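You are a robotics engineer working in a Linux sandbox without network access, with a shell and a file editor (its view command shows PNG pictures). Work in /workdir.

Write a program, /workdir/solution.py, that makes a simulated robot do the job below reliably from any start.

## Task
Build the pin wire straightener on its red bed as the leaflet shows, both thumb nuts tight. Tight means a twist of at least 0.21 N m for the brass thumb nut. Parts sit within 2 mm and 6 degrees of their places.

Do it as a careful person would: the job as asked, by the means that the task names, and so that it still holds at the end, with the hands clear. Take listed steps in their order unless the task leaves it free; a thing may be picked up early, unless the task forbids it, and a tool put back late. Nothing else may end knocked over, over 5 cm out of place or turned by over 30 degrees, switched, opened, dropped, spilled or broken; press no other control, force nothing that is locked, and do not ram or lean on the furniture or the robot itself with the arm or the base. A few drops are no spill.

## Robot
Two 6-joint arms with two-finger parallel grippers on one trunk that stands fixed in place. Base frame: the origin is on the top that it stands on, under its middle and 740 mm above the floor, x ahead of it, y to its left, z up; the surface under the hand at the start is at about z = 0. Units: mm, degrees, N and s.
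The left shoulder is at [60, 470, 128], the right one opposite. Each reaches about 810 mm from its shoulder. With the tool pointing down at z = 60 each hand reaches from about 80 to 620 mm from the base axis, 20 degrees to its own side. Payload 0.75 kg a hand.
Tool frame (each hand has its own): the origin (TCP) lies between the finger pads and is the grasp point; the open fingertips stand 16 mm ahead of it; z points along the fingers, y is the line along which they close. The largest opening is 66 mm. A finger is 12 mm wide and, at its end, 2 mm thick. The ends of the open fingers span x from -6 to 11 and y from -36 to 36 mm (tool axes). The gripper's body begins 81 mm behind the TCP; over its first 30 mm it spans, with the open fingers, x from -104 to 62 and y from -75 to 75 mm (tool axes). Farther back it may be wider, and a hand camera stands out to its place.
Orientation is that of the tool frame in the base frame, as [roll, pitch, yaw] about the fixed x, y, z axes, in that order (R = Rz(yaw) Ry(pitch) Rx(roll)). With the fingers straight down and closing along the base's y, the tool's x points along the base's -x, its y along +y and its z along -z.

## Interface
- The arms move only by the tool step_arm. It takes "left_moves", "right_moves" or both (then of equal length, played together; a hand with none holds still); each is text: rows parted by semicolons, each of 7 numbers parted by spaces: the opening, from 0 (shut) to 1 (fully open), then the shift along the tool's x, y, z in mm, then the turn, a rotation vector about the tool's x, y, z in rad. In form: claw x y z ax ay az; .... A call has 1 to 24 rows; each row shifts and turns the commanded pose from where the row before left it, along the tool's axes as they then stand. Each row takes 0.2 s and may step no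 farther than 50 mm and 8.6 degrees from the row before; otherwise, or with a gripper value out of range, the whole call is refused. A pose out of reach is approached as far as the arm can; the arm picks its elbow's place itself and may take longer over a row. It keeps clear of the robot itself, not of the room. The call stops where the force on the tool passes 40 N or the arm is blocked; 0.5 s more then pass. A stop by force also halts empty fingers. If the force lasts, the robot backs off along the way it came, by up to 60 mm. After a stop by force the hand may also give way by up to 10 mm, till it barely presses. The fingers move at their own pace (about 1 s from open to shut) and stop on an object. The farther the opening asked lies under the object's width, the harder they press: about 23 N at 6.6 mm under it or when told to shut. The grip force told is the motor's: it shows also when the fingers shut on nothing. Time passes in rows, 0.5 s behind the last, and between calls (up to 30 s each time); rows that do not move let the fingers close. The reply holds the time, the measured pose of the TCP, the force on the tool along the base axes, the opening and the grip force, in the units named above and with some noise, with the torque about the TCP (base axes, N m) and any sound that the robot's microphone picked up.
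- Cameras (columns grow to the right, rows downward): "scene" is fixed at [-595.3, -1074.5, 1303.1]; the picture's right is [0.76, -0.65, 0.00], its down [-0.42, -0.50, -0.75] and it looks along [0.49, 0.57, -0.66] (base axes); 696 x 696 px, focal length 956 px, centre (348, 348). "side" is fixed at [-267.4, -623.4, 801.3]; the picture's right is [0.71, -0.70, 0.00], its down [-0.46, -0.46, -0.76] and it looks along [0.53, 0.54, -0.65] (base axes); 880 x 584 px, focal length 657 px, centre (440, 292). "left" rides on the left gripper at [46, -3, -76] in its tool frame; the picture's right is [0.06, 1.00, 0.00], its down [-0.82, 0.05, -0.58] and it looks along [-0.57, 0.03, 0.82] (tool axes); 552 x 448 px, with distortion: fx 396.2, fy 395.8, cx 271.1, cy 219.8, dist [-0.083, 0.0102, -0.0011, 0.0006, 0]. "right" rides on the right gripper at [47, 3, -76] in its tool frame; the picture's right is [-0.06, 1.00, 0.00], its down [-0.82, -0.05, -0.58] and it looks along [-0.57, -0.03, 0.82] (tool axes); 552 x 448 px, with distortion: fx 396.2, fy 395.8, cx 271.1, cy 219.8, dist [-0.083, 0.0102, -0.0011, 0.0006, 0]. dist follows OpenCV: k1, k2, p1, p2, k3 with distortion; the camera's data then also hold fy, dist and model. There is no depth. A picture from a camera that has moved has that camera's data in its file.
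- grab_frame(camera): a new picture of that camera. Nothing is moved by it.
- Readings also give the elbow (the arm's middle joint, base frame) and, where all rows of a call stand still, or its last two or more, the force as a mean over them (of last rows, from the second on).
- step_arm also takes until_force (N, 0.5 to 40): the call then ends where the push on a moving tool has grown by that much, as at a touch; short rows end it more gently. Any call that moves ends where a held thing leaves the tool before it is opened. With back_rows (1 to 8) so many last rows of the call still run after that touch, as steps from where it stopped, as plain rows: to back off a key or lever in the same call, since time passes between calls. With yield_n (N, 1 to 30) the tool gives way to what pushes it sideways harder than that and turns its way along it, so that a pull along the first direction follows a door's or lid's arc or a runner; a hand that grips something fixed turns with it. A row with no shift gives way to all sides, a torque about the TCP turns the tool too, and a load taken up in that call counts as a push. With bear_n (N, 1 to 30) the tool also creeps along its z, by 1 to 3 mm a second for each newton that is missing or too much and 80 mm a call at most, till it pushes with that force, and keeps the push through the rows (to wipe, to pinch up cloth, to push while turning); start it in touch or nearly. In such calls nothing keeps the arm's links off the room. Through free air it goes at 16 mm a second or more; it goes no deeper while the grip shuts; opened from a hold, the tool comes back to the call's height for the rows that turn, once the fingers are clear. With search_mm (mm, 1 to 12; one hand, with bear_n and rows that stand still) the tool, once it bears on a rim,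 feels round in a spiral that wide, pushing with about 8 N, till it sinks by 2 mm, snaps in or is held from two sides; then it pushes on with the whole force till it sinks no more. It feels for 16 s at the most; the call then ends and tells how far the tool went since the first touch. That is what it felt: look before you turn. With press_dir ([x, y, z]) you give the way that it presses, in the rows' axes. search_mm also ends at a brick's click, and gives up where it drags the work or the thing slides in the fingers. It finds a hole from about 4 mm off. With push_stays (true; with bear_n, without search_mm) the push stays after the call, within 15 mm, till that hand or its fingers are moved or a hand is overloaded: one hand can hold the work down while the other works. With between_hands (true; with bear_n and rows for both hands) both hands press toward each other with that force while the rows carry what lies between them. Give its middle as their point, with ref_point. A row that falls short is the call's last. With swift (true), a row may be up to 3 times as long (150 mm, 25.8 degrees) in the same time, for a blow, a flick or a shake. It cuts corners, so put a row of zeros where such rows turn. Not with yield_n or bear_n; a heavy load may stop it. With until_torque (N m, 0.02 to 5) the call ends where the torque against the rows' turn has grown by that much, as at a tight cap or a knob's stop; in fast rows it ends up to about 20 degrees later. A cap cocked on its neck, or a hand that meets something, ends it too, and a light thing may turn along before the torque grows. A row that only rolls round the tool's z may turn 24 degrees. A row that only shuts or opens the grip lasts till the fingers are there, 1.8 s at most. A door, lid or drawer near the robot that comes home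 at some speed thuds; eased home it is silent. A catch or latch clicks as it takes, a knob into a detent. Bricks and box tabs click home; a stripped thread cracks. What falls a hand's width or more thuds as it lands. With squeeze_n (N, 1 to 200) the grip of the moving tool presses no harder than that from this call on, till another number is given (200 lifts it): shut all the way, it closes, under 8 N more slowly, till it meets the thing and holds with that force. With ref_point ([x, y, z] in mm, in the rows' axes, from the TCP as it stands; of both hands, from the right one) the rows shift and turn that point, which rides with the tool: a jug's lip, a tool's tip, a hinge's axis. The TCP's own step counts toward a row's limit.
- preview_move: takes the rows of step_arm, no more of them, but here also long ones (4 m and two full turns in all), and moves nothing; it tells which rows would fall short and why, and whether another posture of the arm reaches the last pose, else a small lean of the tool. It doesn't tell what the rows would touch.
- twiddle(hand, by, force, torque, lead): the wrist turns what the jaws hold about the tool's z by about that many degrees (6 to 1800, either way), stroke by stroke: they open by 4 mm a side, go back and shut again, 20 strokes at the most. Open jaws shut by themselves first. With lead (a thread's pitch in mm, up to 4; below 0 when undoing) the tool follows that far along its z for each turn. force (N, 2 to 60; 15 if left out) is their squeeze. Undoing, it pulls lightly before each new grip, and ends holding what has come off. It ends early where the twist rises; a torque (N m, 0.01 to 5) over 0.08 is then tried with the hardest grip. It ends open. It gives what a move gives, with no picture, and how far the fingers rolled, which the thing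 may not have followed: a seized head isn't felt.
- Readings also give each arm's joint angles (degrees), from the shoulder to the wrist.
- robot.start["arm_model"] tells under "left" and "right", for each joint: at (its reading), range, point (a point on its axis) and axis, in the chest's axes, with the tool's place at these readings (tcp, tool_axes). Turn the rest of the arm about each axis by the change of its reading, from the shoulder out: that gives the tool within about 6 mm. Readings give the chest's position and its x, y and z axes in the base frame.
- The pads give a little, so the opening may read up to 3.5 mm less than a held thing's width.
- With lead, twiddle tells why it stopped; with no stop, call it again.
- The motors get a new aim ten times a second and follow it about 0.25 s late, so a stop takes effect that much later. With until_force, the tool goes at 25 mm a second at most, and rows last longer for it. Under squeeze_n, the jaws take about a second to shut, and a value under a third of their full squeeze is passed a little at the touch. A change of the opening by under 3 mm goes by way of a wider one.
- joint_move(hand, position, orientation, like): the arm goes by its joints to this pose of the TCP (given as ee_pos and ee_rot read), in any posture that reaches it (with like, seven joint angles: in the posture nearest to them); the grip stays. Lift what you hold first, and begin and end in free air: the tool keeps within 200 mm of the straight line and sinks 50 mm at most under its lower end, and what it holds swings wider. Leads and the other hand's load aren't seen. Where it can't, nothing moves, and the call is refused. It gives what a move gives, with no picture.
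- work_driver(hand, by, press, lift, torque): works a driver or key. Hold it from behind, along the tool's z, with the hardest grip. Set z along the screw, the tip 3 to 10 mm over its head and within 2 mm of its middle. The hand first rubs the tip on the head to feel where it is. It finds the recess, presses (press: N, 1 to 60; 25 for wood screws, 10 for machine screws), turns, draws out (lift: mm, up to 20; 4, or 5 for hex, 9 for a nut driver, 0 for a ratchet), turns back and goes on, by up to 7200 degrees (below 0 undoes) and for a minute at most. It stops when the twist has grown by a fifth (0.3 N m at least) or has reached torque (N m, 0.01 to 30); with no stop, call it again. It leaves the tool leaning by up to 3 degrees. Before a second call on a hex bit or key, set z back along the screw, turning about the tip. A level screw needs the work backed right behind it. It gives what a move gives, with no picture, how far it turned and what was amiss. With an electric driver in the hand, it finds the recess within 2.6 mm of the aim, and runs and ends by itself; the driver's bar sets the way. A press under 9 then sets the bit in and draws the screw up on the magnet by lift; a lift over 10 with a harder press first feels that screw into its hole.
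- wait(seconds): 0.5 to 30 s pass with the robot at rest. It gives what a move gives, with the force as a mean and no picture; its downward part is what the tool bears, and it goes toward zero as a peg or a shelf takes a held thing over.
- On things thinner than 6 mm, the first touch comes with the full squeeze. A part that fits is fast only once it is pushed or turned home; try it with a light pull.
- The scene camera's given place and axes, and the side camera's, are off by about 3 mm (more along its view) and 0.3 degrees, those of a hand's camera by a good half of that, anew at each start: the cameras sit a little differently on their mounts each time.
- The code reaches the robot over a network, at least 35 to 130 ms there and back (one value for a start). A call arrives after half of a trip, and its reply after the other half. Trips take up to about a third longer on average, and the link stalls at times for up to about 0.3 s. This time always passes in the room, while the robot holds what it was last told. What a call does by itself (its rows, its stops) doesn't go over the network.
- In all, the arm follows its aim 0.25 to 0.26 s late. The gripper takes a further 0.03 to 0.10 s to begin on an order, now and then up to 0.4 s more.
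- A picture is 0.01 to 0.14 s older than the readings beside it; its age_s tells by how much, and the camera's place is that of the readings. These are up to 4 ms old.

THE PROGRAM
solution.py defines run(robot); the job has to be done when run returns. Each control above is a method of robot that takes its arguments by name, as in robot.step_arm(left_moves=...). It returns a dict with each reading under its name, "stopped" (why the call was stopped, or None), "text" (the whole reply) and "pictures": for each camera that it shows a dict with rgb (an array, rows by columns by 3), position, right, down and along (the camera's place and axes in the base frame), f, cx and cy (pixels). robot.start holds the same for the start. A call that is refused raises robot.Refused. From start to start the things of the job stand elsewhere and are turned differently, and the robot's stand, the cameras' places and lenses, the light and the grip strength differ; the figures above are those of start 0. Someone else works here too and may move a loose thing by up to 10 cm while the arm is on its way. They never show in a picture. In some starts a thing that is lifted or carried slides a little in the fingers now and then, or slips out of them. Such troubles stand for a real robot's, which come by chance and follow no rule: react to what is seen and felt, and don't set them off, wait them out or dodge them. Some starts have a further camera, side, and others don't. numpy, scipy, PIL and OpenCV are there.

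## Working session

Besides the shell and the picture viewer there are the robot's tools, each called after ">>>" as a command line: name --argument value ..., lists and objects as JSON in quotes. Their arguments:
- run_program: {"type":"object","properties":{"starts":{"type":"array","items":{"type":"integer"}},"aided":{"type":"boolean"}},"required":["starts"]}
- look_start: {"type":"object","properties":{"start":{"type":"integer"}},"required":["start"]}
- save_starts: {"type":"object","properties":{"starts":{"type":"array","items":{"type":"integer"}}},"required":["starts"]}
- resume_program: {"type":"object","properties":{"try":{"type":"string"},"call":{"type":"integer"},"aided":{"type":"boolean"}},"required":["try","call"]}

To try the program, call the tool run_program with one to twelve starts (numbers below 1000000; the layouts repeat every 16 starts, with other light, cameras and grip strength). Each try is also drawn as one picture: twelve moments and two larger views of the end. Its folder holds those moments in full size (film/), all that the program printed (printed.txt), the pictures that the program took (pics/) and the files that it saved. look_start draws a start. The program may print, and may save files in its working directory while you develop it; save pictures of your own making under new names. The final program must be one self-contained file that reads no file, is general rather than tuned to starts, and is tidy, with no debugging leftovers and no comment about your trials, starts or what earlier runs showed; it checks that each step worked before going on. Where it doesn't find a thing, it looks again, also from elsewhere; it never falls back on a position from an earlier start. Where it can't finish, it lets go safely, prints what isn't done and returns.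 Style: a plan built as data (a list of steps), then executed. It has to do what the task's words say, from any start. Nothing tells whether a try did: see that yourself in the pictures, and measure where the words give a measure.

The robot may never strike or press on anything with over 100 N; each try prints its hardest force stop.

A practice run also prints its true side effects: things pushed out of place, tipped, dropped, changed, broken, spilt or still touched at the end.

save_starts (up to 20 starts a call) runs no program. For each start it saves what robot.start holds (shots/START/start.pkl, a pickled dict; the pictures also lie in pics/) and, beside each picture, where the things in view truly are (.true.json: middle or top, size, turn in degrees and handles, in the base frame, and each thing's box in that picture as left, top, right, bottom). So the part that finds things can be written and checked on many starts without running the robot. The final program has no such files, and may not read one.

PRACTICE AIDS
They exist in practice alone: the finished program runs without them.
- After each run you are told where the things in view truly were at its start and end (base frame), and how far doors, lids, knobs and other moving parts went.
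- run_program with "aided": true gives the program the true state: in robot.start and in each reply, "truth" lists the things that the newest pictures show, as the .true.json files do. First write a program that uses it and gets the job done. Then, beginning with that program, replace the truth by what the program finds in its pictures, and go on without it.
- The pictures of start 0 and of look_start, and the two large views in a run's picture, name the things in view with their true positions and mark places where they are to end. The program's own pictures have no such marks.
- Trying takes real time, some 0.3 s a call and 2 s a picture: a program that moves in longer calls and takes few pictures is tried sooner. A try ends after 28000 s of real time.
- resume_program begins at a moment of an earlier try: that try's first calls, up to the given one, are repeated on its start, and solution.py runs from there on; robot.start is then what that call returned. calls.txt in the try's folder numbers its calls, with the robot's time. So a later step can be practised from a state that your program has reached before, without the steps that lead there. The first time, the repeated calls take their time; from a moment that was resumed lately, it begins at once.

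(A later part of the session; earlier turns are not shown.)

```bash
cd /workdir && cat src/35_find.py src/37_calib.py
```

```text
# ---------------------------------------------------------------------------------------
# Finding the parts
# ---------------------------------------------------------------------------------------

class TopView:
    """The level z around a place as seen from straight above, searched for circles."""

    def __init__(self, view, z, middle=None, reach=330, step=1.25):
        self.step = step
        middle = view.on_level(view.centre - [0, 50], z)[0] if middle is None else middle
        span = np.arange(-reach, reach + self.step, self.step)
        self.grid = at_height(np.stack(np.meshgrid(middle[0] + span, middle[1] + span), axis=-1), z)
        index = np.indices(self.grid.shape[:2], np.float32) / 8
        coarse = view.project(self.grid[::8, ::8]).astype(np.float32)
        colours, seen = view.sample(cv2.remap(coarse, index[1], index[0], cv2.INTER_LINEAR, borderValue=(-9, -9)))
        seen &= (self.grid - view.pose[:3, 3]) @ view.pose[:3, 2] > 20
        tones = np.log(cv2.GaussianBlur(colours, (0, 0), 0.7) + 12)
        self.paleness = tones.min(axis=-1)
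        gx, gy = (cv2.Sobel(tones, -1, *order) / 8 for order in ((1, 0), (0, 1)))
        # Each pixel's edge direction as a doubled angle (cosine, sine), faded where the edge is weak.
        field = np.stack([(gx * gx - gy * gy).sum(axis=-1), (2 * gx * gy).sum(axis=-1)])
        self.field = field * cv2.erode(seen.astype(np.uint8), np.ones((5, 5))) / (np.hypot(*field) + 0.03 ** 2)

    def roundness(self, radius):
        """For each pixel, how well the edges around it form a circle of this radius."""
        radius /= self.step
        span = np.arange(-int(radius + 3), int(radius + 3) + 1)
        spokes = span + 1j * span[:, None]
        weights = np.exp(-0.5 * ((np.abs(spokes) - radius) / 0.6) ** 2)
        kernel = weights * np.exp(2j * np.angle(spokes)) / weights.sum()
        return cv2.filter2D(self.field[0], -1, kernel.real) + cv2.filter2D(self.field[1], -1, kernel.imag)

    def pale_disc(self, radius):
        """For each pixel, how much paler most of a disc is than most of what lies around it."""
        def around(distance):
            offsets = np.rint(circle(distance / self.step, count=12)[0, :, :2]).astype(int)
            return np.sort([np.roll(self.paleness, offset, (0, 1)) for offset in offsets], axis=0)

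        return around(radius - 1.3)[2] - around(radius + 2.3)[8]

    def peaks(self, score, threshold, most):
        """Places of the highest local maxima of a score."""
        found = (score > threshold) & (score == cv2.dilate(score, np.ones((7, 7))))
        return self.grid[found][np.argsort(-score[found])[:most]]


def circles(middles, radii, count=32):
    """An outline of several level circles."""
    radii = np.broadcast_to(radii, len(middles))
    return np.concatenate([circle(radius, count=count) + middle for middle, radius in zip(middles, radii)], axis=1)


def polygon(corners, count=24):
    """An outline along a closed polygon."""
    shares = np.linspace(0.04, 0.96, count) + np.array([[0], [1e-3]])
    return np.concatenate([a + shares[..., None] * (b - a) for a, b in zip(corners, np.roll(corners, -1, 0))], axis=1)


def face_outline(kind):
    """The edges of a part's top face, in its own frame."""
    if kind is PLATE:
        return circles(at_height(PLATE_HOLES, 0), PLATE_BORES)
    return circles(np.zeros((2, 3)), [kind.face, kind.bore or kind.face], 56)


def colour_around(view, pose, radius):
    """The median colour on a circle, or None if little of it is in view."""
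    colours, seen = view.colours(apply(pose, circle(radius)[0]))
    return np.median(colours[seen], axis=0) + 1 if seen.sum() > 12 else None


def is_brass(colour):
    return colour is not None and colour[2] < 0.55 * colour[1] and colour[1] > 0.6 * colour[0]


def is_grey(colour):
    return colour is not None and colour[2] > 0.82 * colour[1] and colour[1] > 0.85 * colour[0]


def has_colour_of(ring, view, face):
    colour = colour_around(view, face, (ring.face + ring.bore) / 2)
    return is_brass(colour) if ring.brass else is_grey(colour)


def find_rings(view, rings, middle=None, reach=330):
    """Rings that lie on the table: the kind, the middle of the face and the quality of each."""
    top, found = TopView(view, 13, middle, reach), []
    for ring in rings:
        outline = face_outline(ring)
        for peak in top.peaks(np.minimum(top.roundness(ring.face), top.roundness(ring.bore) + 0.1), 0.55, 10):
            guess = view.on_level(view.project(peak), ring.height)[0]
            reaches = np.array([2, 1.5]) * max(1, 250 / norm(guess - view.pose[:3, 3]))
            place, quality = fit_outline([view], lambda xyz: outline + xyz, guess, [4, 4, 4], reaches)
            if quality > 0.7 and has_colour_of(ring, view, shift(place)):
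                found.append((ring, view.on_level(view.project(place), ring.height)[0], quality))
    return found


def fit_face(view, kind, pose, reach=3.0):
    """The pose of a ring's or the plate's top face near a guess, and the share of its edges that were found.

    A ring is kept on its level: its chamfers make its size too unsure to tell its distance.
    """
    scale = view.focal[0] / norm(pose[:3, 3] - view.pose[:3, 3])
    reaches = np.maximum(np.array([reach, reach / 2, 0.8, 0.6]) * scale, 2)
    if kind is PLATE:
        def moved(v):
            return pose @ nudge(v[:3], v[3:6])

        values, support = fit_outline([view], lambda v: apply(moved(v), circles(at_height(PLATE_HOLES, 0), PLATE_BORES + v[6])),
                                      np.zeros(7), np.array([2, 2, 1, 0.5, 0.1, 1, 0.2]), reaches)
        return moved(values), support
    values, support = fit_outline([view], lambda v: apply(pose, circles(at_height([v[:2]] * 2, 0), v[2:], 56)),
                                  [0, 0, kind.face, kind.bore], np.array([2, 2, 0.05, 0.05]), reaches)
    return pose @ shift([*values[:2], 0]), support


def find_face(view, kind, guess, reach):
    """Like fit_face, for a ring that may be as far as `reach` from the guess, or a plate that may have tipped."""
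    if kind is PLATE:
        fits = [fit_face(view, PLATE, guess @ turn("x", pitch), 6) for pitch in (0, -4, 4, -8, 8)]
    else:
        top = TopView(view, guess[2, 3], guess[:3, 3], reach + kind.face + 5, 0.8)
        peaks = top.peaks(top.roundness(kind.face) + top.roundness(kind.bore), 0.4, 3)
        offsets = [np.zeros(3)] + [peak - guess[:3, 3] for peak in peaks if 1.5 < norm(peak - guess[:3, 3]) < reach]
        fits = [fit_face(view, kind, shift(offset) @ guess) for offset in offsets]
    return max(fits, key=lambda fit: fit[1])


def fit_tumbled(views, ring, spot):
    """The face of a ring at any height and tilt whose bore the first view shows at a spot, and the share of its edges found."""
    pixel = views[0].project(spot)
    places = np.vstack([views[0].on_level(pixel, z) for z in np.arange(ring.height - 4, 88, 2.5)])
    tilts = np.arange(-42, 43, 7)
    attitudes = (turn("x", tilts)[:, None] @ turn("y", tilts)).reshape(-1, 4, 4)
    poses, contrast = (shift(places)[:, None] @ attitudes).reshape(-1, 4, 4), 0
    bands = [apply(poses, circles(np.zeros((2, 3)), [ring.face + margin, ring.bore + margin], 20)[0]) for margin in (-0.9, 0.9)]
    for view in views:
        tones = np.log(view.image + np.float32(12))
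        (inner, seen), (outer, _) = (view.sample(view.project(band), tones) for band in bands)
        contrast = contrast + (np.minimum(norm(inner - outer), 0.35) * seen).sum(axis=1)

    def refine(pose):
        def moved(v):
            return pose @ nudge(v[:3], [*v[3:], 0])

        values, support = fit_outline(views, lambda v: apply(moved(v), face_outline(ring)), np.zeros(5), np.array([3, 3, 5, 8, 8]), (3, 2, 2))
        return moved(values), support

    return max(map(refine, poses[np.argsort(-contrast)[:4]]), key=lambda fit: fit[1])


def find_bores(view, ring):
    """Places, on some level, of what could be the bore of a ring however it lies."""
    top = TopView(view, 30)
    return [peak for peak in top.peaks(top.roundness(ring.bore), 0.45, 40) if has_colour_of(ring, view, shift(peak))]


def match_pattern(spots, pattern, tolerance):
    """The pose (x, y, yaw) that lays most points of a pattern on spots, and how many it lays there."""
    spots, pattern = spots[:, :2] @ [1, 1j], pattern @ [1, 1j]
    best, most = None, 0
    for i, j in itertools.combinations(range(len(pattern)), 2):
        spins = (spots[None] - spots[:, None]) / (pattern[j] - pattern[i])
        for a, b in np.argwhere(np.abs(np.abs(spins) - 1) * abs(pattern[j] - pattern[i]) < tolerance):
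            spin = spins[a, b] / abs(spins[a, b])
            origin = (spots[a] + spots[b] - spin * (pattern[i] + pattern[j])) / 2
            gaps = np.abs(origin + spin * pattern - spots[:, None]).min(axis=0)
            score = np.sum((gaps < tolerance) * (1 - 0.1 * gaps / tolerance))
            if score > most:
                best, most = np.array([origin.real, origin.imag, np.degrees(np.angle(spin))]), score
    return best, int(np.ceil(most))


def find_axle_tops(view, z):
    """Places of what looks like the top of an axle at the height z."""
    top = TopView(view, z)
    return [spot for spot in top.peaks(top.roundness(4.5), 0.5, 30)
            if is_grey(colour_around(view, shift(spot), 2)) and not is_grey(colour_around(view, shift(spot), 11))]


def find_axle_top(view, place, reach):
    """The middle of an axle's top face within reach of a place, on its level, or None."""
    top = TopView(view, place[2], place, reach + 10, 0.6)
    peaks = [peak for peak in top.peaks(top.pale_disc(AXLE.face), 0.12, 20)
             if norm(peak - place) < reach and is_grey(colour_around(view, shift(peak), 2))]
    if not peaks:
        return None
    # The rim's highlight is cut off at the face's own shade, so that it doesn't pull the middle aside.
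    top = TopView(view, place[2], peaks[0], 10, 0.2)
    spokes = norm(top.grid - peaks[0])
    shade = np.median(top.paleness[spokes < 2])
    kernel = (np.clip((AXLE.face - spokes) / 0.4, -1, 1) * (spokes < AXLE.face * 2 ** 0.5))[20:-20, 20:-20]
    score = cv2.filter2D(np.clip(top.paleness - shade, -0.5, -0.05), -1, kernel - (kernel != 0) * kernel[kernel != 0].mean())
    return top.grid[spokes < 3][score[spokes < 3].argmax()]


def find_axle_foot(view, foot, hole):
    """The middle of a held axle's foot, on the level of a guess, from its edge against the dark hole; or None."""
    towards = turn("z", np.degrees(np.arctan2(*(view.pose[:3, 3] - foot)[1::-1])))
    places = foot + np.arange(-8, 8, 0.1)[:, None] * towards[:3, 0]
    edges = places[:, None] + apply(towards @ turn("z", np.arange(-30, 31, 10)), [4.9, 0, 1.5])
    shade = np.log(view.colours(edges)[0].sum(axis=-1) + 30).mean(axis=1)
    against_hole = norm(view.on_level(view.project(edges[:, 3]), hole[2]) - hole) < HOLE_RADIUS - 1.2
    contrast = (np.roll(shade, 4) - np.roll(shade, -4)) * against_hole
    best = contrast[5:-5].argmax() + 5
    LOG("  foot", contrast[best], (places[best] - foot) @ towards[:3, 0], against_hole.sum())
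    return places[best] if contrast[best] > 0.5 and against_hole[[best - 2, best + 2]].all() else None


def find_plate_holes(view, z):
    """Places of what looks like a hole of the bridge plate, if its face is at the height z."""
    top = TopView(view, z)
    return [spot for spot in top.peaks(top.roundness(5.2), 0.5, 20) if is_grey(colour_around(view, shift(spot), 8))]


def find_leaflet(views):
    """The pose of the middle of the leaflet's foot edge: the large pale sheet that leans back."""
    slope = np.hypot(LEAFLET_SETBACK, LEAFLET_HEIGHT)
    shades = [np.log(cv2.morphologyEx(view.image.min(axis=2), cv2.MORPH_CLOSE, np.ones((7, 7))) + np.float32(20))
              for view in views]

    def border(margin):
        across, up = LEAFLET_WIDTH / 2 + margin, np.array([-margin, slope + margin]) / slope
        corners = [(u * LEAFLET_SETBACK, a, u * LEAFLET_HEIGHT) for u, a in zip(up[[0, 0, 1, 1]], [-across, across, across, -across])]
        return polygon(np.array(corners), 7)[0]

    best = np.array([450.0, 0, 0])
    for step, counts in ((20, (11, 22, 5)), (7, (4, 4, 4)), (2, (4, 4, 4))):
        axes = [value + step * scale * np.arange(-n, n + 1) for value, scale, n in zip(best, (1, 1, 0.3), counts)]
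        poses = np.stack(np.meshgrid(*axes), axis=-1).reshape(-1, 3)
        frames, contrast = shift(at_height(poses, 0)) @ turn("z", poses[:, 2]), 0
        for view, shade in zip(views, shades):
            if view.arm is None or step < 20:
                inside, outside = (view.project(apply(frames, border(m))) for m in (-step - 1, step + 1))
                (pale, seen), (dark, also_seen) = view.sample(inside, shade), view.sample(outside, shade)
                contrast = contrast + (np.clip(pale - dark, 0, 1) * seen * also_seen).sum(axis=1)
        best = poses[contrast.argmax()]
    return flat_pose(*best)


# ---------------------------------------------------------------------------------------
# Finding the bed, and calibrating the arms on it
# ---------------------------------------------------------------------------------------

def bed_candidates(views):
    """Middles of red patches that could be the bed, the likeliest first."""
    found = []
    for view in views:
        count, labels = cv2.connectedComponents((is_red(view.image) & (view.clear > 0)).astype(np.uint8))
        for label in np.flatnonzero(np.bincount(labels.ravel())[1:] > 300) + 1:
            outline = max(cv2.findContours((labels == label).astype(np.uint8), cv2.RETR_EXTERNAL,
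                                           cv2.CHAIN_APPROX_NONE)[0], key=len)
            points = view.on_level(outline, BED_TOP - 4)[:, :2].astype(np.float32)
            middle, sides, _ = cv2.minAreaRect(points)
            misfit = abs(max(sides) - 290) + 2 * abs(min(sides) - 110)
            if 60 < middle[0] < 600 and abs(middle[1]) < 600:
                found.append((misfit, middle))
    return [np.array(middle) for _, middle in sorted(found)]


def find_holes(view, bed, trusted):
    """The pixels of the bed's five holes in the order of HOLES (NaN where hidden), or None.

    Unless the bed's pose is `trusted`, all five have to be in view.
    """
    top, spots = TopView(view, BED_TOP, bed[:3, 3], 180), []
    for peak in top.peaks(top.roundness(HOLE_RADIUS), 0.5, 15):
        (x, y, radius), support = fit_outline([view], lambda v: circle(v[2], BED_TOP) + [v[0], v[1], 0],
                                              [*peak[:2], HOLE_RADIUS], [3, 3, 1], (3, 2))
        paint, seen = view.colours(circle(8.5)[0] + peak)
        if support > 0.8 and abs(radius - HOLE_RADIUS) < 1.1 and np.mean(is_red(paint) & seen) > 0.8:
            spots.append((x, y, BED_TOP))
    spots = np.reshape(spots, (-1, 3))
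    fitted, count = match_pattern(spots, HOLES, 8.0)
    if count < (3 if trusted else 5):
        return None
    gaps = norm(apply(flat_pose(*fitted) if count == 5 else bed, at_height(HOLES, BED_TOP)) - spots[:, None])
    pixels = np.where(gaps.min(axis=0)[:, None] < 8, view.project(spots[gaps.argmin(axis=0)]), np.nan)
    return pixels if np.isfinite(pixels).sum() >= 6 else None


def calibrate(arms, sightings, bed):
    """Fit the arms' errors and the bed's pose to (view, hole pixels) pairs; gives that pose and the misfit."""
    size = len(ERROR_SPREAD)

    def misses(values):
        holes = apply(flat_pose(*values[:3]), at_height(HOLES, BED_TOP))
        result = []
        for arm, scaled in zip(arms, values[3:].reshape(-1, size)):
            own = [(view, pixels) for view, pixels in sightings if view.arm is arm]
            if own:
                errors = scaled * ERROR_SPREAD
                cameras = arm.pose_at(np.array([view.q for view, _ in own]), errors) @ arm.camera_in_tool(errors)
                seen = own[0][0].pixels(apply(inverse(cameras), holes))
                result.append(np.nan_to_num(seen - [pixels for _, pixels in own]).ravel() / 0.25)
        return np.concatenate(result + [values[3:]])

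    values = np.concatenate([bed[:2, 3], [yaw_of(bed)]] + [arm.errors / ERROR_SPREAD for arm in arms])
    values = least_squares(misses, values, max_nfev=8).x
    fit = least_squares(misses, values, loss="soft_l1", f_scale=2, max_nfev=15)
    for arm, scaled in zip(arms, fit.x[3:].reshape(-1, size)):
        arm.errors = scaled * ERROR_SPREAD
    return flat_pose(*fit.x[:3]), 0.25 * np.median(np.abs(fit.fun[:10 * len(sightings)]))
```

```bash
cd /workdir && cat src/40_bench.py
```

```text
# ---------------------------------------------------------------------------------------
# What stands on the table, and how far a hand keeps from it
# ---------------------------------------------------------------------------------------

class Solid:
    """A box with rounded upright edges, given by the pose of the middle of its top."""

    def __init__(self, top, size, rounding=0.0):
        self.to_local = inverse(top @ shift([0, 0, -size[2] / 2]))
        self.half, self.rounding = np.array(size) / 2 - [rounding, rounding, 0], rounding
        self.top = top[2, 3] if top[2, 2] > 0.999 else np.inf

    def distance(self, points):
        def beyond(a, b):
            return np.hypot(np.maximum(a, 0), np.maximum(b, 0)) + np.minimum(np.maximum(a, b), 0)

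        x, y, z = np.moveaxis(np.abs(apply(self.to_local, points)) - self.half, -1, 0)
        return beyond(beyond(x, y) - self.rounding, z)


def block(frame, x, y, top, width, length, rounding=0.0):
    """A solid that stands on the table."""
    return Solid(frame @ shift([x, y, top]), [width, length, top + 50], rounding)


def pillar(frame, x, y, top, radius):
    return block(frame, x, y, top, 2 * radius, 2 * radius, radius)


def slope(frame, foot, head, thickness, width):
    """A solid that leans from its foot (x, z) to its head (x, z)."""
    run, rise = np.subtract(head, foot)
    top = frame @ shift([head[0], 0, head[1]]) @ turn("y", np.degrees(np.arctan2(run, rise)))
    return Solid(top, [thickness, width, np.hypot(run, rise)])


def box_points(low, high, counts):
    return np.array(list(itertools.product(*map(np.linspace, low, high, counts))))


HAND_BODY = np.vstack([box_points((-32, -75, -111), (32, 75, -81), (3, 7, 2)),
                       box_points((-110, -25, -140), (-45, 25, -81), (3, 3, 2)),
                       box_points((-25, -40, -225), (25, 40, -140), (2, 3, 3)),
                       box_points((33, -15, -95), (62, 15, -63), (2, 2, 2))])


def hand_points(opening, held=None):
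    """Points on the hand and on what it holds, in the tool's frame."""
    fingers = finger_points(opening, [0, 5, 10, 16, 23, 32, 45, 62, 80], (-5.0, 10.5))
    points = [fingers.reshape(-1, 3), HAND_BODY]
    if held is not None:
        half = np.array([held.kind.width, held.kind.length, 0]) / 2
        points.append(apply(held.pose, box_points(-half - UP * held.kind.height, half, (2, 7, 2))))
    return np.vstack(points)


class Bench:
    """The places of the bed, the leaflet, the rack, the plate's stand and the parts."""

    def __init__(self, shoulders):
        self.shoulders = shoulders
        self.bed = self.leaflet = self.rack = self.stand = None
        self.parts = []

    def loose(self, kind):
        return [part for part in self.parts if part.kind is kind and not part.built]

    def in_work_area(self, points, margin=0.0):
        x, y = np.moveaxis(np.asarray(points)[..., :2] - self.bed[:2, 3], -1, 0)
        return (x < WORK_DEPTH - margin) & (y < WORK_LEFT - margin) & (y > WORK_RIGHT + margin)

    def on_fixture(self, place):
        """Whether a place lies on the bed, the rack or the plate's stand, or under the leaflet."""
        areas = [(self.bed, 47, 139), (self.rack, 20, 106), (self.stand, 27, 88),
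                 (self.leaflet @ shift([300, 0, 0]), 300, LEAFLET_WIDTH / 2)]
        return any(frame is not None and np.all(np.abs(apply(inverse(frame), place)[:2]) < half) for frame, *half in areas)

    def solids(self, without=None):
        base, bed, area = np.eye(4), self.bed, shift(self.bed[:3, 3])
        solids = [pillar(base, 0, 0, 58, 51), pillar(base, 0, 0, 95, 40), slope(base, (0, 60), (-160, 600), 44, 60),
                  block(area, WORK_DEPTH + 100, 0, 900, 200, 3000), block(area, 0, WORK_LEFT + 100, 900, 3000, 200),
                  block(area, 0, WORK_RIGHT - 200, 105, 400, 400),
                  slope(self.leaflet, (0, 0), (LEAFLET_SETBACK, LEAFLET_HEIGHT), 16, LEAFLET_WIDTH + 16),
                  slope(self.leaflet, (LEAFLET_DEPTH, 0), (LEAFLET_SETBACK - 20, LEAFLET_HEIGHT - 40), 30, LEAFLET_WIDTH + 16),
                  block(bed, 0, 0, 11, 94, 278), block(bed, 0, 0, BED_TOP, 80, 228)]
        for x, y, _ in self.shoulders:
            solids += [pillar(base, x, y, 90, 68), Solid(shift([x, y, 200]), [196, 196, 110], 98)]
        for x, y in STUDS:
            solids += [block(bed, x, y, POST_TOP, 28, 20), pillar(bed, x, y, STUD_TOP, 4)]
        if self.rack is not None:
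            solids.append(block(self.rack, 0, 0, RACK_TOP, 40, 212))
        if self.stand is not None:
            solids.append(block(self.stand, 0, 0, 8, 58, 178))
        for part in self.parts:
            if part is not without:
                kind = part.kind
                solids.append(Solid(part.pose, [kind.width, kind.length, kind.height], kind.width / 2 * (kind.face > 0)))
        return solids


def clearance(arm, q, points, solids, cap):
    """For each row of joint angles, how far the arm and the points on its hand keep from the solids, up to `cap`."""
    elbow, wrist, _ = (frame[:, :3, 3] for frame in arm.frames(q))
    tools = arm.pose_at(q)
    places = np.concatenate([apply(tools, points), np.linspace(elbow, wrist, 5, axis=1)], axis=1).astype(np.float32)
    radii = np.append(np.zeros(len(points)), [62, 50, 45, 45, 45])
    middles = places.mean(axis=1)
    spans = (norm(places - middles[:, None]) + radii).max(axis=1)
    nearest = np.full(len(q), float(cap))
    for solid in solids:
        rows = solid.distance(middles) - spans < nearest
        columns = (places[..., 2].min(axis=0) - radii < solid.top + cap)
        if rows.any() and columns.any():
            gaps = solid.distance(places[rows][:, columns]) - radii[columns]
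            nearest[rows] = np.minimum(nearest[rows], gaps.min(axis=1))
    return nearest


# ---------------------------------------------------------------------------------------
# Choosing how to hold a part
# ---------------------------------------------------------------------------------------

LEANS = np.arange(-45, 41, 5.0)
LOOK_BACK, LIFT, HOVER = 55.0, 45.0, 22.0
PICK_GAP = 12.0  # how much wider than a part the fingers open
TIP = np.array([3.0, 0.0, FINGER_TIP])
HEAVY_REACH = 555.0  # how far out the middle of the hand may be for the shoulder to lift the plate


def pick_opening(part):
    return part.kind.width + (7.0 if part.tumbled else PICK_GAP)


def release_opening(kind):
    return kind.width + (5.0 if kind is ROLLER else PICK_GAP)


def held_pose(part, lean, spin=0.0):
    """Where a part is to sit in the tool's frame: its grip on the middle of the pads."""
    grip = 0.6 * part.kind.height if part.tumbled else part.kind.grip
    dip = max(np.sin(np.radians(lean)) * (corner - TIP[0]) for corner in (-2, 10))
    return shift(TIP) @ turn("y", lean - 180) @ turn("z", spin) @ shift(UP * (grip - dip))


@dataclass
class Stance:
    """How an arm stands when the part that it holds is at a pose."""
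    arm: Arm
    held: np.ndarray  # the part in the tool's frame
    spin: float  # how far a round part is turned about its axis
    cost: float = 0.0

    def tool(self, pose):
        return pose @ turn("z", self.spin) @ inverse(self.held)


def best_stance(arm, held, part, solids, rise, shunned=()):
    """The cheapest stance in which to leave a part at its pose coming from `rise` above, or with no rise to take it.

    Tool poses like the `shunned` ones cost more.
    """
    spins = np.zeros(1) if part.kind is PLATE else np.arange(0, 360, 7.5)
    tools = Stance(arm, held, spins).tool(part.pose)
    ways = [shift(UP * share * (rise or LIFT)) @ tools for share in (0, 0.5, 1)]
    if not rise:
        ways += [tools @ shift(-UP * LOOK_BACK * share) for share in (0.5, 1)]
    q = arm.joints_for(np.stack(ways, axis=1))
    room = np.minimum(q - JOINT_LOW, JOINT_HIGH - q).min(axis=1)
    costs = np.where(room.min(axis=1) > 0, 0.0, np.inf)
    if part.kind is PLATE:
        reach = norm((apply(tools, -UP * arm.links[2] / 2) - arm.shoulder)[:, :2])
        costs += np.where(reach < HEAVY_REACH, 0.1 * np.maximum(reach - 500, 0), np.inf)
    rows = np.flatnonzero(np.isfinite(costs))
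    if len(rows):
        tips = apply(tools[rows[0]], TIP)[2]
        points = hand_points(release_opening(part.kind) if rise else pick_opening(part))
        gap = clearance(arm, q[rows].reshape(-1, 6), points, [solid for solid in solids if solid.top > tips], 12)
        gap = np.minimum(gap.reshape(len(rows), -1).min(axis=1), apply(tools[rows], HAND_BODY)[..., 2].min(axis=1))
        if part.tumbled and not rise:
            lowest = apply(tools[rows], points)[..., 2].min(axis=1)
            gap = np.minimum(gap, 2 + np.minimum(lowest, clearance(arm, q[rows, 0], points, solids, 12)))
        costs[rows] += np.where(gap > 0, 60 / (np.maximum(gap, 0) + 1), np.inf)
        costs[rows] += 0.25 * np.maximum(25 - room[rows], 0).sum(axis=1) + 0.015 * np.abs(q[rows, 0, 5])
        # A nearly straight elbow makes fine moves shaky.
        costs[rows] += (0.012 if rise else 0.003) * np.maximum(70 - q[rows, 0, 2], 0) ** 2
        for other in shunned:
            costs[rows] += 25 * np.exp(-(angle_of(inverse(other) @ tools[rows]) / 30) ** 2)
    return Stance(arm, held, spins[costs.argmin()], costs.min())


def plan_transfer(arms, bench, part, goal, rise, shunned=()):
    """The cheapest pair of stances in which one arm takes a part and leaves it at a goal, and its cost."""
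    solids, best, least = bench.solids(without=part), None, np.inf
    for lean in sorted(LEANS, key=abs):
        if least < 11 + 0.2 * abs(lean):
            break
        for arm, spin in itertools.product(arms, (90, -90) if part.kind is PLATE else (0,)):
            held = held_pose(part, lean, spin)
            take = best_stance(arm, held, part, solids, 0, shunned)
            cost = take.cost + 0.2 * abs(lean)
            if cost + 4 < least:
                leave = best_stance(arm, held, Part(part.kind, goal), solids, rise)
                if cost + leave.cost < least:
                    best, least = (take, leave), cost + leave.cost
    return best, least


def free_spots(bench, kind, near):
    """Poses in which a part could stand on the table with room for a hand, the nearest to a place first."""
    places = at_height(np.mgrid[120:560:20, -600:600:20].reshape(2, -1).T, kind.height)
    places = places[bench.in_work_area(places, 100)]
    places = places[np.argsort(norm(places - near))]
    yaws = [0, -30, 30] if kind is PLATE else [0]
    spots = (shift(places)[:, None] @ turn("z", yaws)).reshape(-1, 4, 4)
    spine = np.linspace([0, -0.5, 0], [0, 0.5, 0], 7) * (kind.length - kind.width) + UP * (4 - kind.height)
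    room = np.min([solid.distance(apply(spots, spine)) for solid in bench.solids()], axis=(0, 2)) - kind.width / 2
    chosen = []
    for spot in spots[room > 30]:
        if all(norm((spot - other)[:3, 3]) > 50 or angle_of(inverse(other) @ spot) > 1 for other in chosen):
            chosen.append(spot)
    return chosen
```

```bash
cd /workdir && cat src/50_survey.py
```

```text
# ---------------------------------------------------------------------------------------
# Getting about, and looking around
# ---------------------------------------------------------------------------------------

# Views of the bed for calibration: yaw off the arm's heading, lean, and the camera's distance.
BED_VIEWS = [(0, 5, 290), (40, -5, 250), (-25, -5, 270), (60, 10, 210), (30, 25, 260), (0, 20, 210),
             (-35, 25, 270), (-50, 5, 230), (-20, 10, 190), (15, -8, 195), (25, 5, 340)]
BEST_RAY = np.array([-np.sin(np.radians(25)), 0, np.cos(np.radians(25))])
TRAVEL_GAP = 25.0


class Scout:
    """Moves the arms between places without touching anything, and keeps the bench's map."""

    def __init__(self, robot):
        self.robot = robot
        self.arms = [Arm(robot, hand) for hand in ("left", "right")]
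        self.bench = Bench([arm.shoulder for arm in self.arms])
        self.fixed_cameras = [name for name in ("scene", "side") if name in robot.start["pictures"]]
        self.views, self.sightings, self.spots = [], [], {}

    # Getting about

    def gaps(self, arm, q):
        """How far an arm, with what it holds, keeps from everything at each row of joint angles."""
        points = hand_points(arm.opening, arm.held)
        return np.minimum(clearance(arm, q, points, self.bench.solids(), TRAVEL_GAP),
                          apply(arm.pose_at(q), points)[..., 2].min(axis=1))

    def travel(self, arm, pose):
        """Bring an arm to a pose by the first route that keeps clear, with the other arm out of the way."""
        for other in self.arms:
            if other is not arm and self.in_the_way(other):
                self.swing(other, self.parking(other))
        self.swing(arm, pose)

    def side_ways(self, arm, pose):
        """Ways that bring a load to a pose over the bed from the bed's side rather than across the work."""
        bed = self.bench.bed
        start, end = (apply(inverse(bed), tool[:3, 3]) for tool in (arm.pose, pose))
        lane = np.array([85.0, 165.0])
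        if np.all(np.abs(start[:2]) < lane * 0.6) or np.any(np.abs(end[:2]) > lane):
            return []
        ways = []
        for side in (1, -1) if start[0] > 0 else (-1, 1):
            stops = [np.clip(start[1], -lane[1], lane[1])] * int(side * start[0] < lane[0]) + [end[1]]
            poses = shift(apply(bed, [(side * lane[0], y, end[2]) for y in stops]) - pose[:3, 3]) @ pose
            if side * start[0] > -40 and arm.reaches(poses).all():
                ways.append(list(arm.joints_for(poses)))
        return ways

    def swing(self, arm, pose):
        def raised(q, height):
            tool = arm.pose_at(q)
            return arm.joints_for(shift(UP * max(height - tool[2, 3], 0)) @ tool)

        def tucked(q):
            tool = tool_pose(at_height(arm.shoulder + apply(turn("z", q[0]), [290, 0, 0]), 230), q[0] - q[5])
            return arm.joints_for(tool)

        start, goal = arm.q, arm.joints_for(pose)
        if not np.isfinite(goal).all():
            raise Trouble("a pose is out of reach")
        heavy = arm.held is not None and arm.held.kind is PLATE
        ways = self.side_ways(arm, pose) if arm.held and not heavy else []
        routes = ways + [[raised(start, pose[2, 3])] + way for way in ways]
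        routes += [[]] + [[raised(start, height), raised(goal, height)] for height in (130, 180)]
        routes += [[raised(start, 150), tucked(start), tucked(goal), raised(goal, 150)]]
        best, widest = None, -np.inf
        for route in routes:
            corners = [q for q in [start, *route, goal] if np.isfinite(q).all()]
            path = np.vstack([np.linspace(a, b, 2 + int(np.abs(b - a).max() / 2)) for a, b in zip(corners, corners[1:])])
            gaps = self.gaps(arm, path)
            # Near its ends a route may keep as close as they are.
            places = arm.pose_at(path)[:, :3, 3]
            needed = np.minimum.reduce([gaps[end] + 0.15 * norm(places - places[end]) for end in (0, -1)])
            spare = (gaps - np.minimum(needed, TRAVEL_GAP)).min()
            if spare > widest:
                best, widest, narrowest = path, spare, gaps[1:].min() - min(gaps[0], 0)
            if spare > -2:
                break
        LOG("  swing", arm.hand, pose[:3, 3], len(route), round(widest, 1), round(narrowest, 1))
        if narrowest < -1:
            raise Trouble("there is no clear way")
        stopped = arm.follow(best, 22 if heavy else 40)["stopped"]
        if stopped:
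            raise Trouble(f"the arm was {stopped}")

    @staticmethod
    def parking(arm):
        return tool_pose(at_height(arm.shoulder + [240, -30 * arm.side, 0], 260), 0)

    def in_the_way(self, arm):
        return norm(arm.pose[:3, 3] - self.parking(arm)[:3, 3]) > 40

    def park(self):
        for arm in sorted(self.arms, key=lambda arm: -arm.pose[2, 3]):
            if self.in_the_way(arm):
                self.swing(arm, self.parking(arm))

    def look_from(self, arm, pose, opening=FULL_OPENING):
        arm.opening = opening
        self.travel(arm, pose)
        return arm.look()

    def viewpoint(self, arm, target, yaw, lean, distance):
        """A reachable, clear pose near the wished one from which the hand's camera sees a target, or None."""
        options = itertools.product((0, -15, 15, -30, 30), (0, 6, 12, 20, 28), (0, 25, 50, 90, 140))
        options = np.array(sorted(options, key=lambda option: np.abs(option) @ [1, 1.5, 0.5]))
        poses = tool_pose(target, yaw + options[:, 0], lean + options[:, 1],
                          arm.mount[:3, 3] + BEST_RAY * (distance + options[:, 2:]))
        for pose in poses[arm.reaches(poses, 6)]:
            if self.gaps(arm, arm.joints_for(pose)[None])[0] >= TRAVEL_GAP:
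                return pose
        return None

    # Looking around

    def find_bed(self):
        """Rough places of the bed and the leaflet from the fixed cameras, and again with the arms out of their view."""
        views = [View(self.robot.start["pictures"][name]) for name in self.fixed_cameras]
        for _ in range(2):
            candidates = bed_candidates(views)
            self.bench.bed = flat_pose(*(candidates[0] if candidates else (300, 0)), 0)
            self.bench.leaflet = find_leaflet(views)
            if not any(map(self.in_the_way, self.arms)):
                break
            self.park()
            views = [View(self.robot.grab_frame(camera=name)["pictures"][name]) for name in self.fixed_cameras]
        self.views = views

    def calibrate_arms(self):
        """Look at the bare bed's holes from many sides with each arm, the nearer one first."""
        for arm in sorted(self.arms, key=lambda arm: norm(arm.shoulder - self.bench.bed[:3, 3])):
            count = 0
            for turned, lean, distance in BED_VIEWS:
                target = at_height(self.bench.bed[:3, 3], BED_TOP)
                pose = self.viewpoint(arm, target, arm.heading_to(target) + turned * arm.side, lean, distance)
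                if pose is None:
                    continue
                view = self.look_from(arm, pose)
                arm.learn_bias(view)
                self.views.append(view)
                pixels = find_holes(view, self.bench.bed, trusted=count >= 3)
                LOG(" bedview", arm.hand, turned, lean, distance, None if pixels is None else np.isfinite(pixels).sum() // 2)
                if pixels is not None:
                    self.sightings.append((view, pixels))
                    count += 1
                    if count <= 4:
                        self.bench.bed, _ = calibrate(self.arms, self.sightings, self.bench.bed)
            if count < 4:
                raise Trouble(f"the {arm.hand} hand's camera does not find the bed's holes")
            self.bench.bed, misfit = calibrate(self.arms, self.sightings, self.bench.bed)
            LOG("calib", arm.hand, count, misfit, self.bench.bed[:2, 3], yaw_of(self.bench.bed), arm.errors)
        for view in self.views:
            view.update()
        self.bench.leaflet = find_leaflet(self.views)

    def note_rings(self, view, middle=None, reach=330):
        """Enter the loose rings that a view shows into the map; gives those parts."""
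        noted = []
        for kind, place, quality in find_rings(view, RINGS, middle, reach):
            if not self.bench.in_work_area(place, -50) or self.bench.on_fixture(place):
                continue
            quality *= min(1.0, (300 / norm(place - view.pose[:3, 3])) ** 0.5)
            part = next((part for part in self.bench.parts if part.kind in RINGS and not part.built
                         and norm(part.place[:2] - place[:2]) < 16), None)
            if part is None:
                part = Part(kind, shift(place), quality)
                self.bench.parts.append(part)
            elif not part.tumbled and (quality >= part.quality - 0.05 or (part.kind is kind and view.arm and middle is not None)):
                part.kind, part.pose, part.quality = kind, shift(place), quality
            noted.append(part)
        return noted

    def note_tumbled(self, view, ring):
        """Enter a ring that lies tilted or on top of something, once further views have borne it out."""
        def is_new(place):
            return self.bench.in_work_area(place) and not any(
                norm(view.on_level(view.project(place), part.place[2])[0] - part.place) < 9
                for part in self.bench.parts if part.kind is ring)

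        arm = view.arm
        for spot in filter(is_new, find_bores(view, ring)):
            pose, support = fit_tumbled([view], ring, spot)
            place = pose[:3, 3]
            LOG("  tumbled?", place, pose[:3, 2], support)
            if support > 0.65 and is_new(place):
                poses = [self.viewpoint(arm, place, arm.heading_to(place) + turned, 0, 180) for turned in (45, -45)]
                views = [view] + [self.look_from(arm, pose) for pose in poses if pose is not None]
                pose, support = fit_tumbled(views, ring, place)
                LOG("  tumbled!", pose[:3, 3], pose[:3, 2], support, len(views))
                keep_view("tumbled_" + ring.name, views[-1], part=pose)
                if support > 0.6 and is_new(pose[:3, 3]):
                    self.bench.parts.append(Part(ring, pose))
                    return

    def note_pattern(self, view, find, z, pattern, needed):
        """Add a view's spots on a level to those that its arm has seen; gives the pattern's pose once enough of it is among them."""
        spots = self.spots.setdefault((view.arm.hand, z), [])
        for spot in find(view, z):
            if self.bench.in_work_area(spot):
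                spots[:] = [other for other in spots[-60:] if norm(other - spot) > 4] + [spot]
        pose, count = match_pattern(np.reshape(spots, (-1, 3)), pattern, 3.0)
        return flat_pose(*pose) if count >= needed else None

    def note_axles(self, view):
        bench, top = self.bench, RACK_FLOOR + AXLE.height
        if bench.rack is None:
            bench.rack = self.note_pattern(view, find_axle_tops, top, RACK_SLOTS, 5)
            if bench.rack is not None:
                bench.parts += [Part(AXLE, shift(place)) for place in apply(bench.rack, at_height(RACK_SLOTS, top))]
            return
        for place in apply(bench.rack, at_height(RACK_SLOTS, top)):
            if all(norm(part.place - place) > 15 for part in bench.parts) and find_axle_top(view, place, 5) is not None:
                bench.parts.append(Part(AXLE, shift(place)))

    def note_plate(self, view):
        for floor in (STAND_TOP, 0):
            pose = self.note_pattern(view, find_plate_holes, floor + PLATE.height, PLATE_HOLES, 6)
            if pose is not None:
                if floor and self.bench.stand is None:
                    self.bench.stand = pose
                self.bench.parts.append(Part(PLATE, pose @ shift(UP * (floor + PLATE.height))))
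                return

    def note_view(self, view):
        """Enter what a view shows into the map."""
        if view.arm is None:
            self.note_rings(view, self.bench.bed[:3, 3], 520)
            return
        self.note_rings(view)
        if self.missing([AXLE]):
            self.note_axles(view)
        if self.missing([PLATE]):
            self.note_plate(view)

    def missing(self, kinds):
        return [kind for kind in kinds if sum(part.kind is kind for part in self.bench.parts) < kind.count]

    def search(self, kinds, earlier=(), trail=(), most=30):
        """Take the views that show most of what is least seen so far, until all parts of these kinds are found.

        The surroundings of the places on a `trail` come first.
        """
        grid = at_height(np.mgrid[20:700:35, -900:900:35].reshape(2, -1).T, 15)
        grid = grid[self.bench.in_work_area(grid, 60)]
        grid = grid[np.min([solid.distance(grid) for solid in self.bench.solids()[:-len(self.bench.parts) or None]], axis=0) > -10]
        options = []
        for arm in self.arms:
            headings, radii, turns, leans = np.mgrid[-105:46:15, 210:520:75, -135:136:45, -15:16:15].reshape(4, -1)
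            places = arm.shoulder + radii[:, None] * turn("z", headings * arm.side)[:, :3, 0]
            poses = tool_pose(at_height(places, 235), headings * arm.side + turns, leans)
            poses = poses[arm.reaches(poses, 5)]
            arm.opening = FULL_OPENING
            poses = poses[self.gaps(arm, arm.joints_for(poses)) >= TRAVEL_GAP]
            lens = next(view for view in self.views if view.arm is arm)
            options += [(arm, pose, shown) for pose, shown in zip(poses, lens.shows(poses @ arm.camera_in_tool(), grid))]
        unseen = np.prod([1 - 0.7 * view.shows(view.pose[None], grid)[0] for view in earlier if view.arm] + [np.ones(len(grid))], axis=0)
        if len(trail):
            unseen *= 0.03 + np.exp(-(norm(grid[:, None, :2] - np.array(trail)[:, :2]).min(axis=1) / 110) ** 2)
        for _ in range(most):
            if not self.missing(kinds):
                return
            gains = [(shown @ unseen) * (1.0 if self.in_the_way(arm) else 0.7) for arm, _, shown in options]
            arm, pose, shown = options.pop(int(np.argmax(gains)))
            view = self.look_from(arm, pose)
            self.views.append(view)
            self.note_view(view)
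            for ring in self.missing(kinds):
                if ring in RINGS and not earlier:
                    self.note_tumbled(view, ring)
            unseen *= 1 - 0.7 * shown
            LOG(" search", arm.hand, pose[:3, 3], round(max(gains), 1), [kind.name for kind in self.missing(kinds)])

    def survey(self):
        for view in reversed(self.views):
            self.note_view(view)
        self.search((AXLE, PLATE) + RINGS, self.views)
        self.bench.leaflet = find_leaflet(self.views)
```

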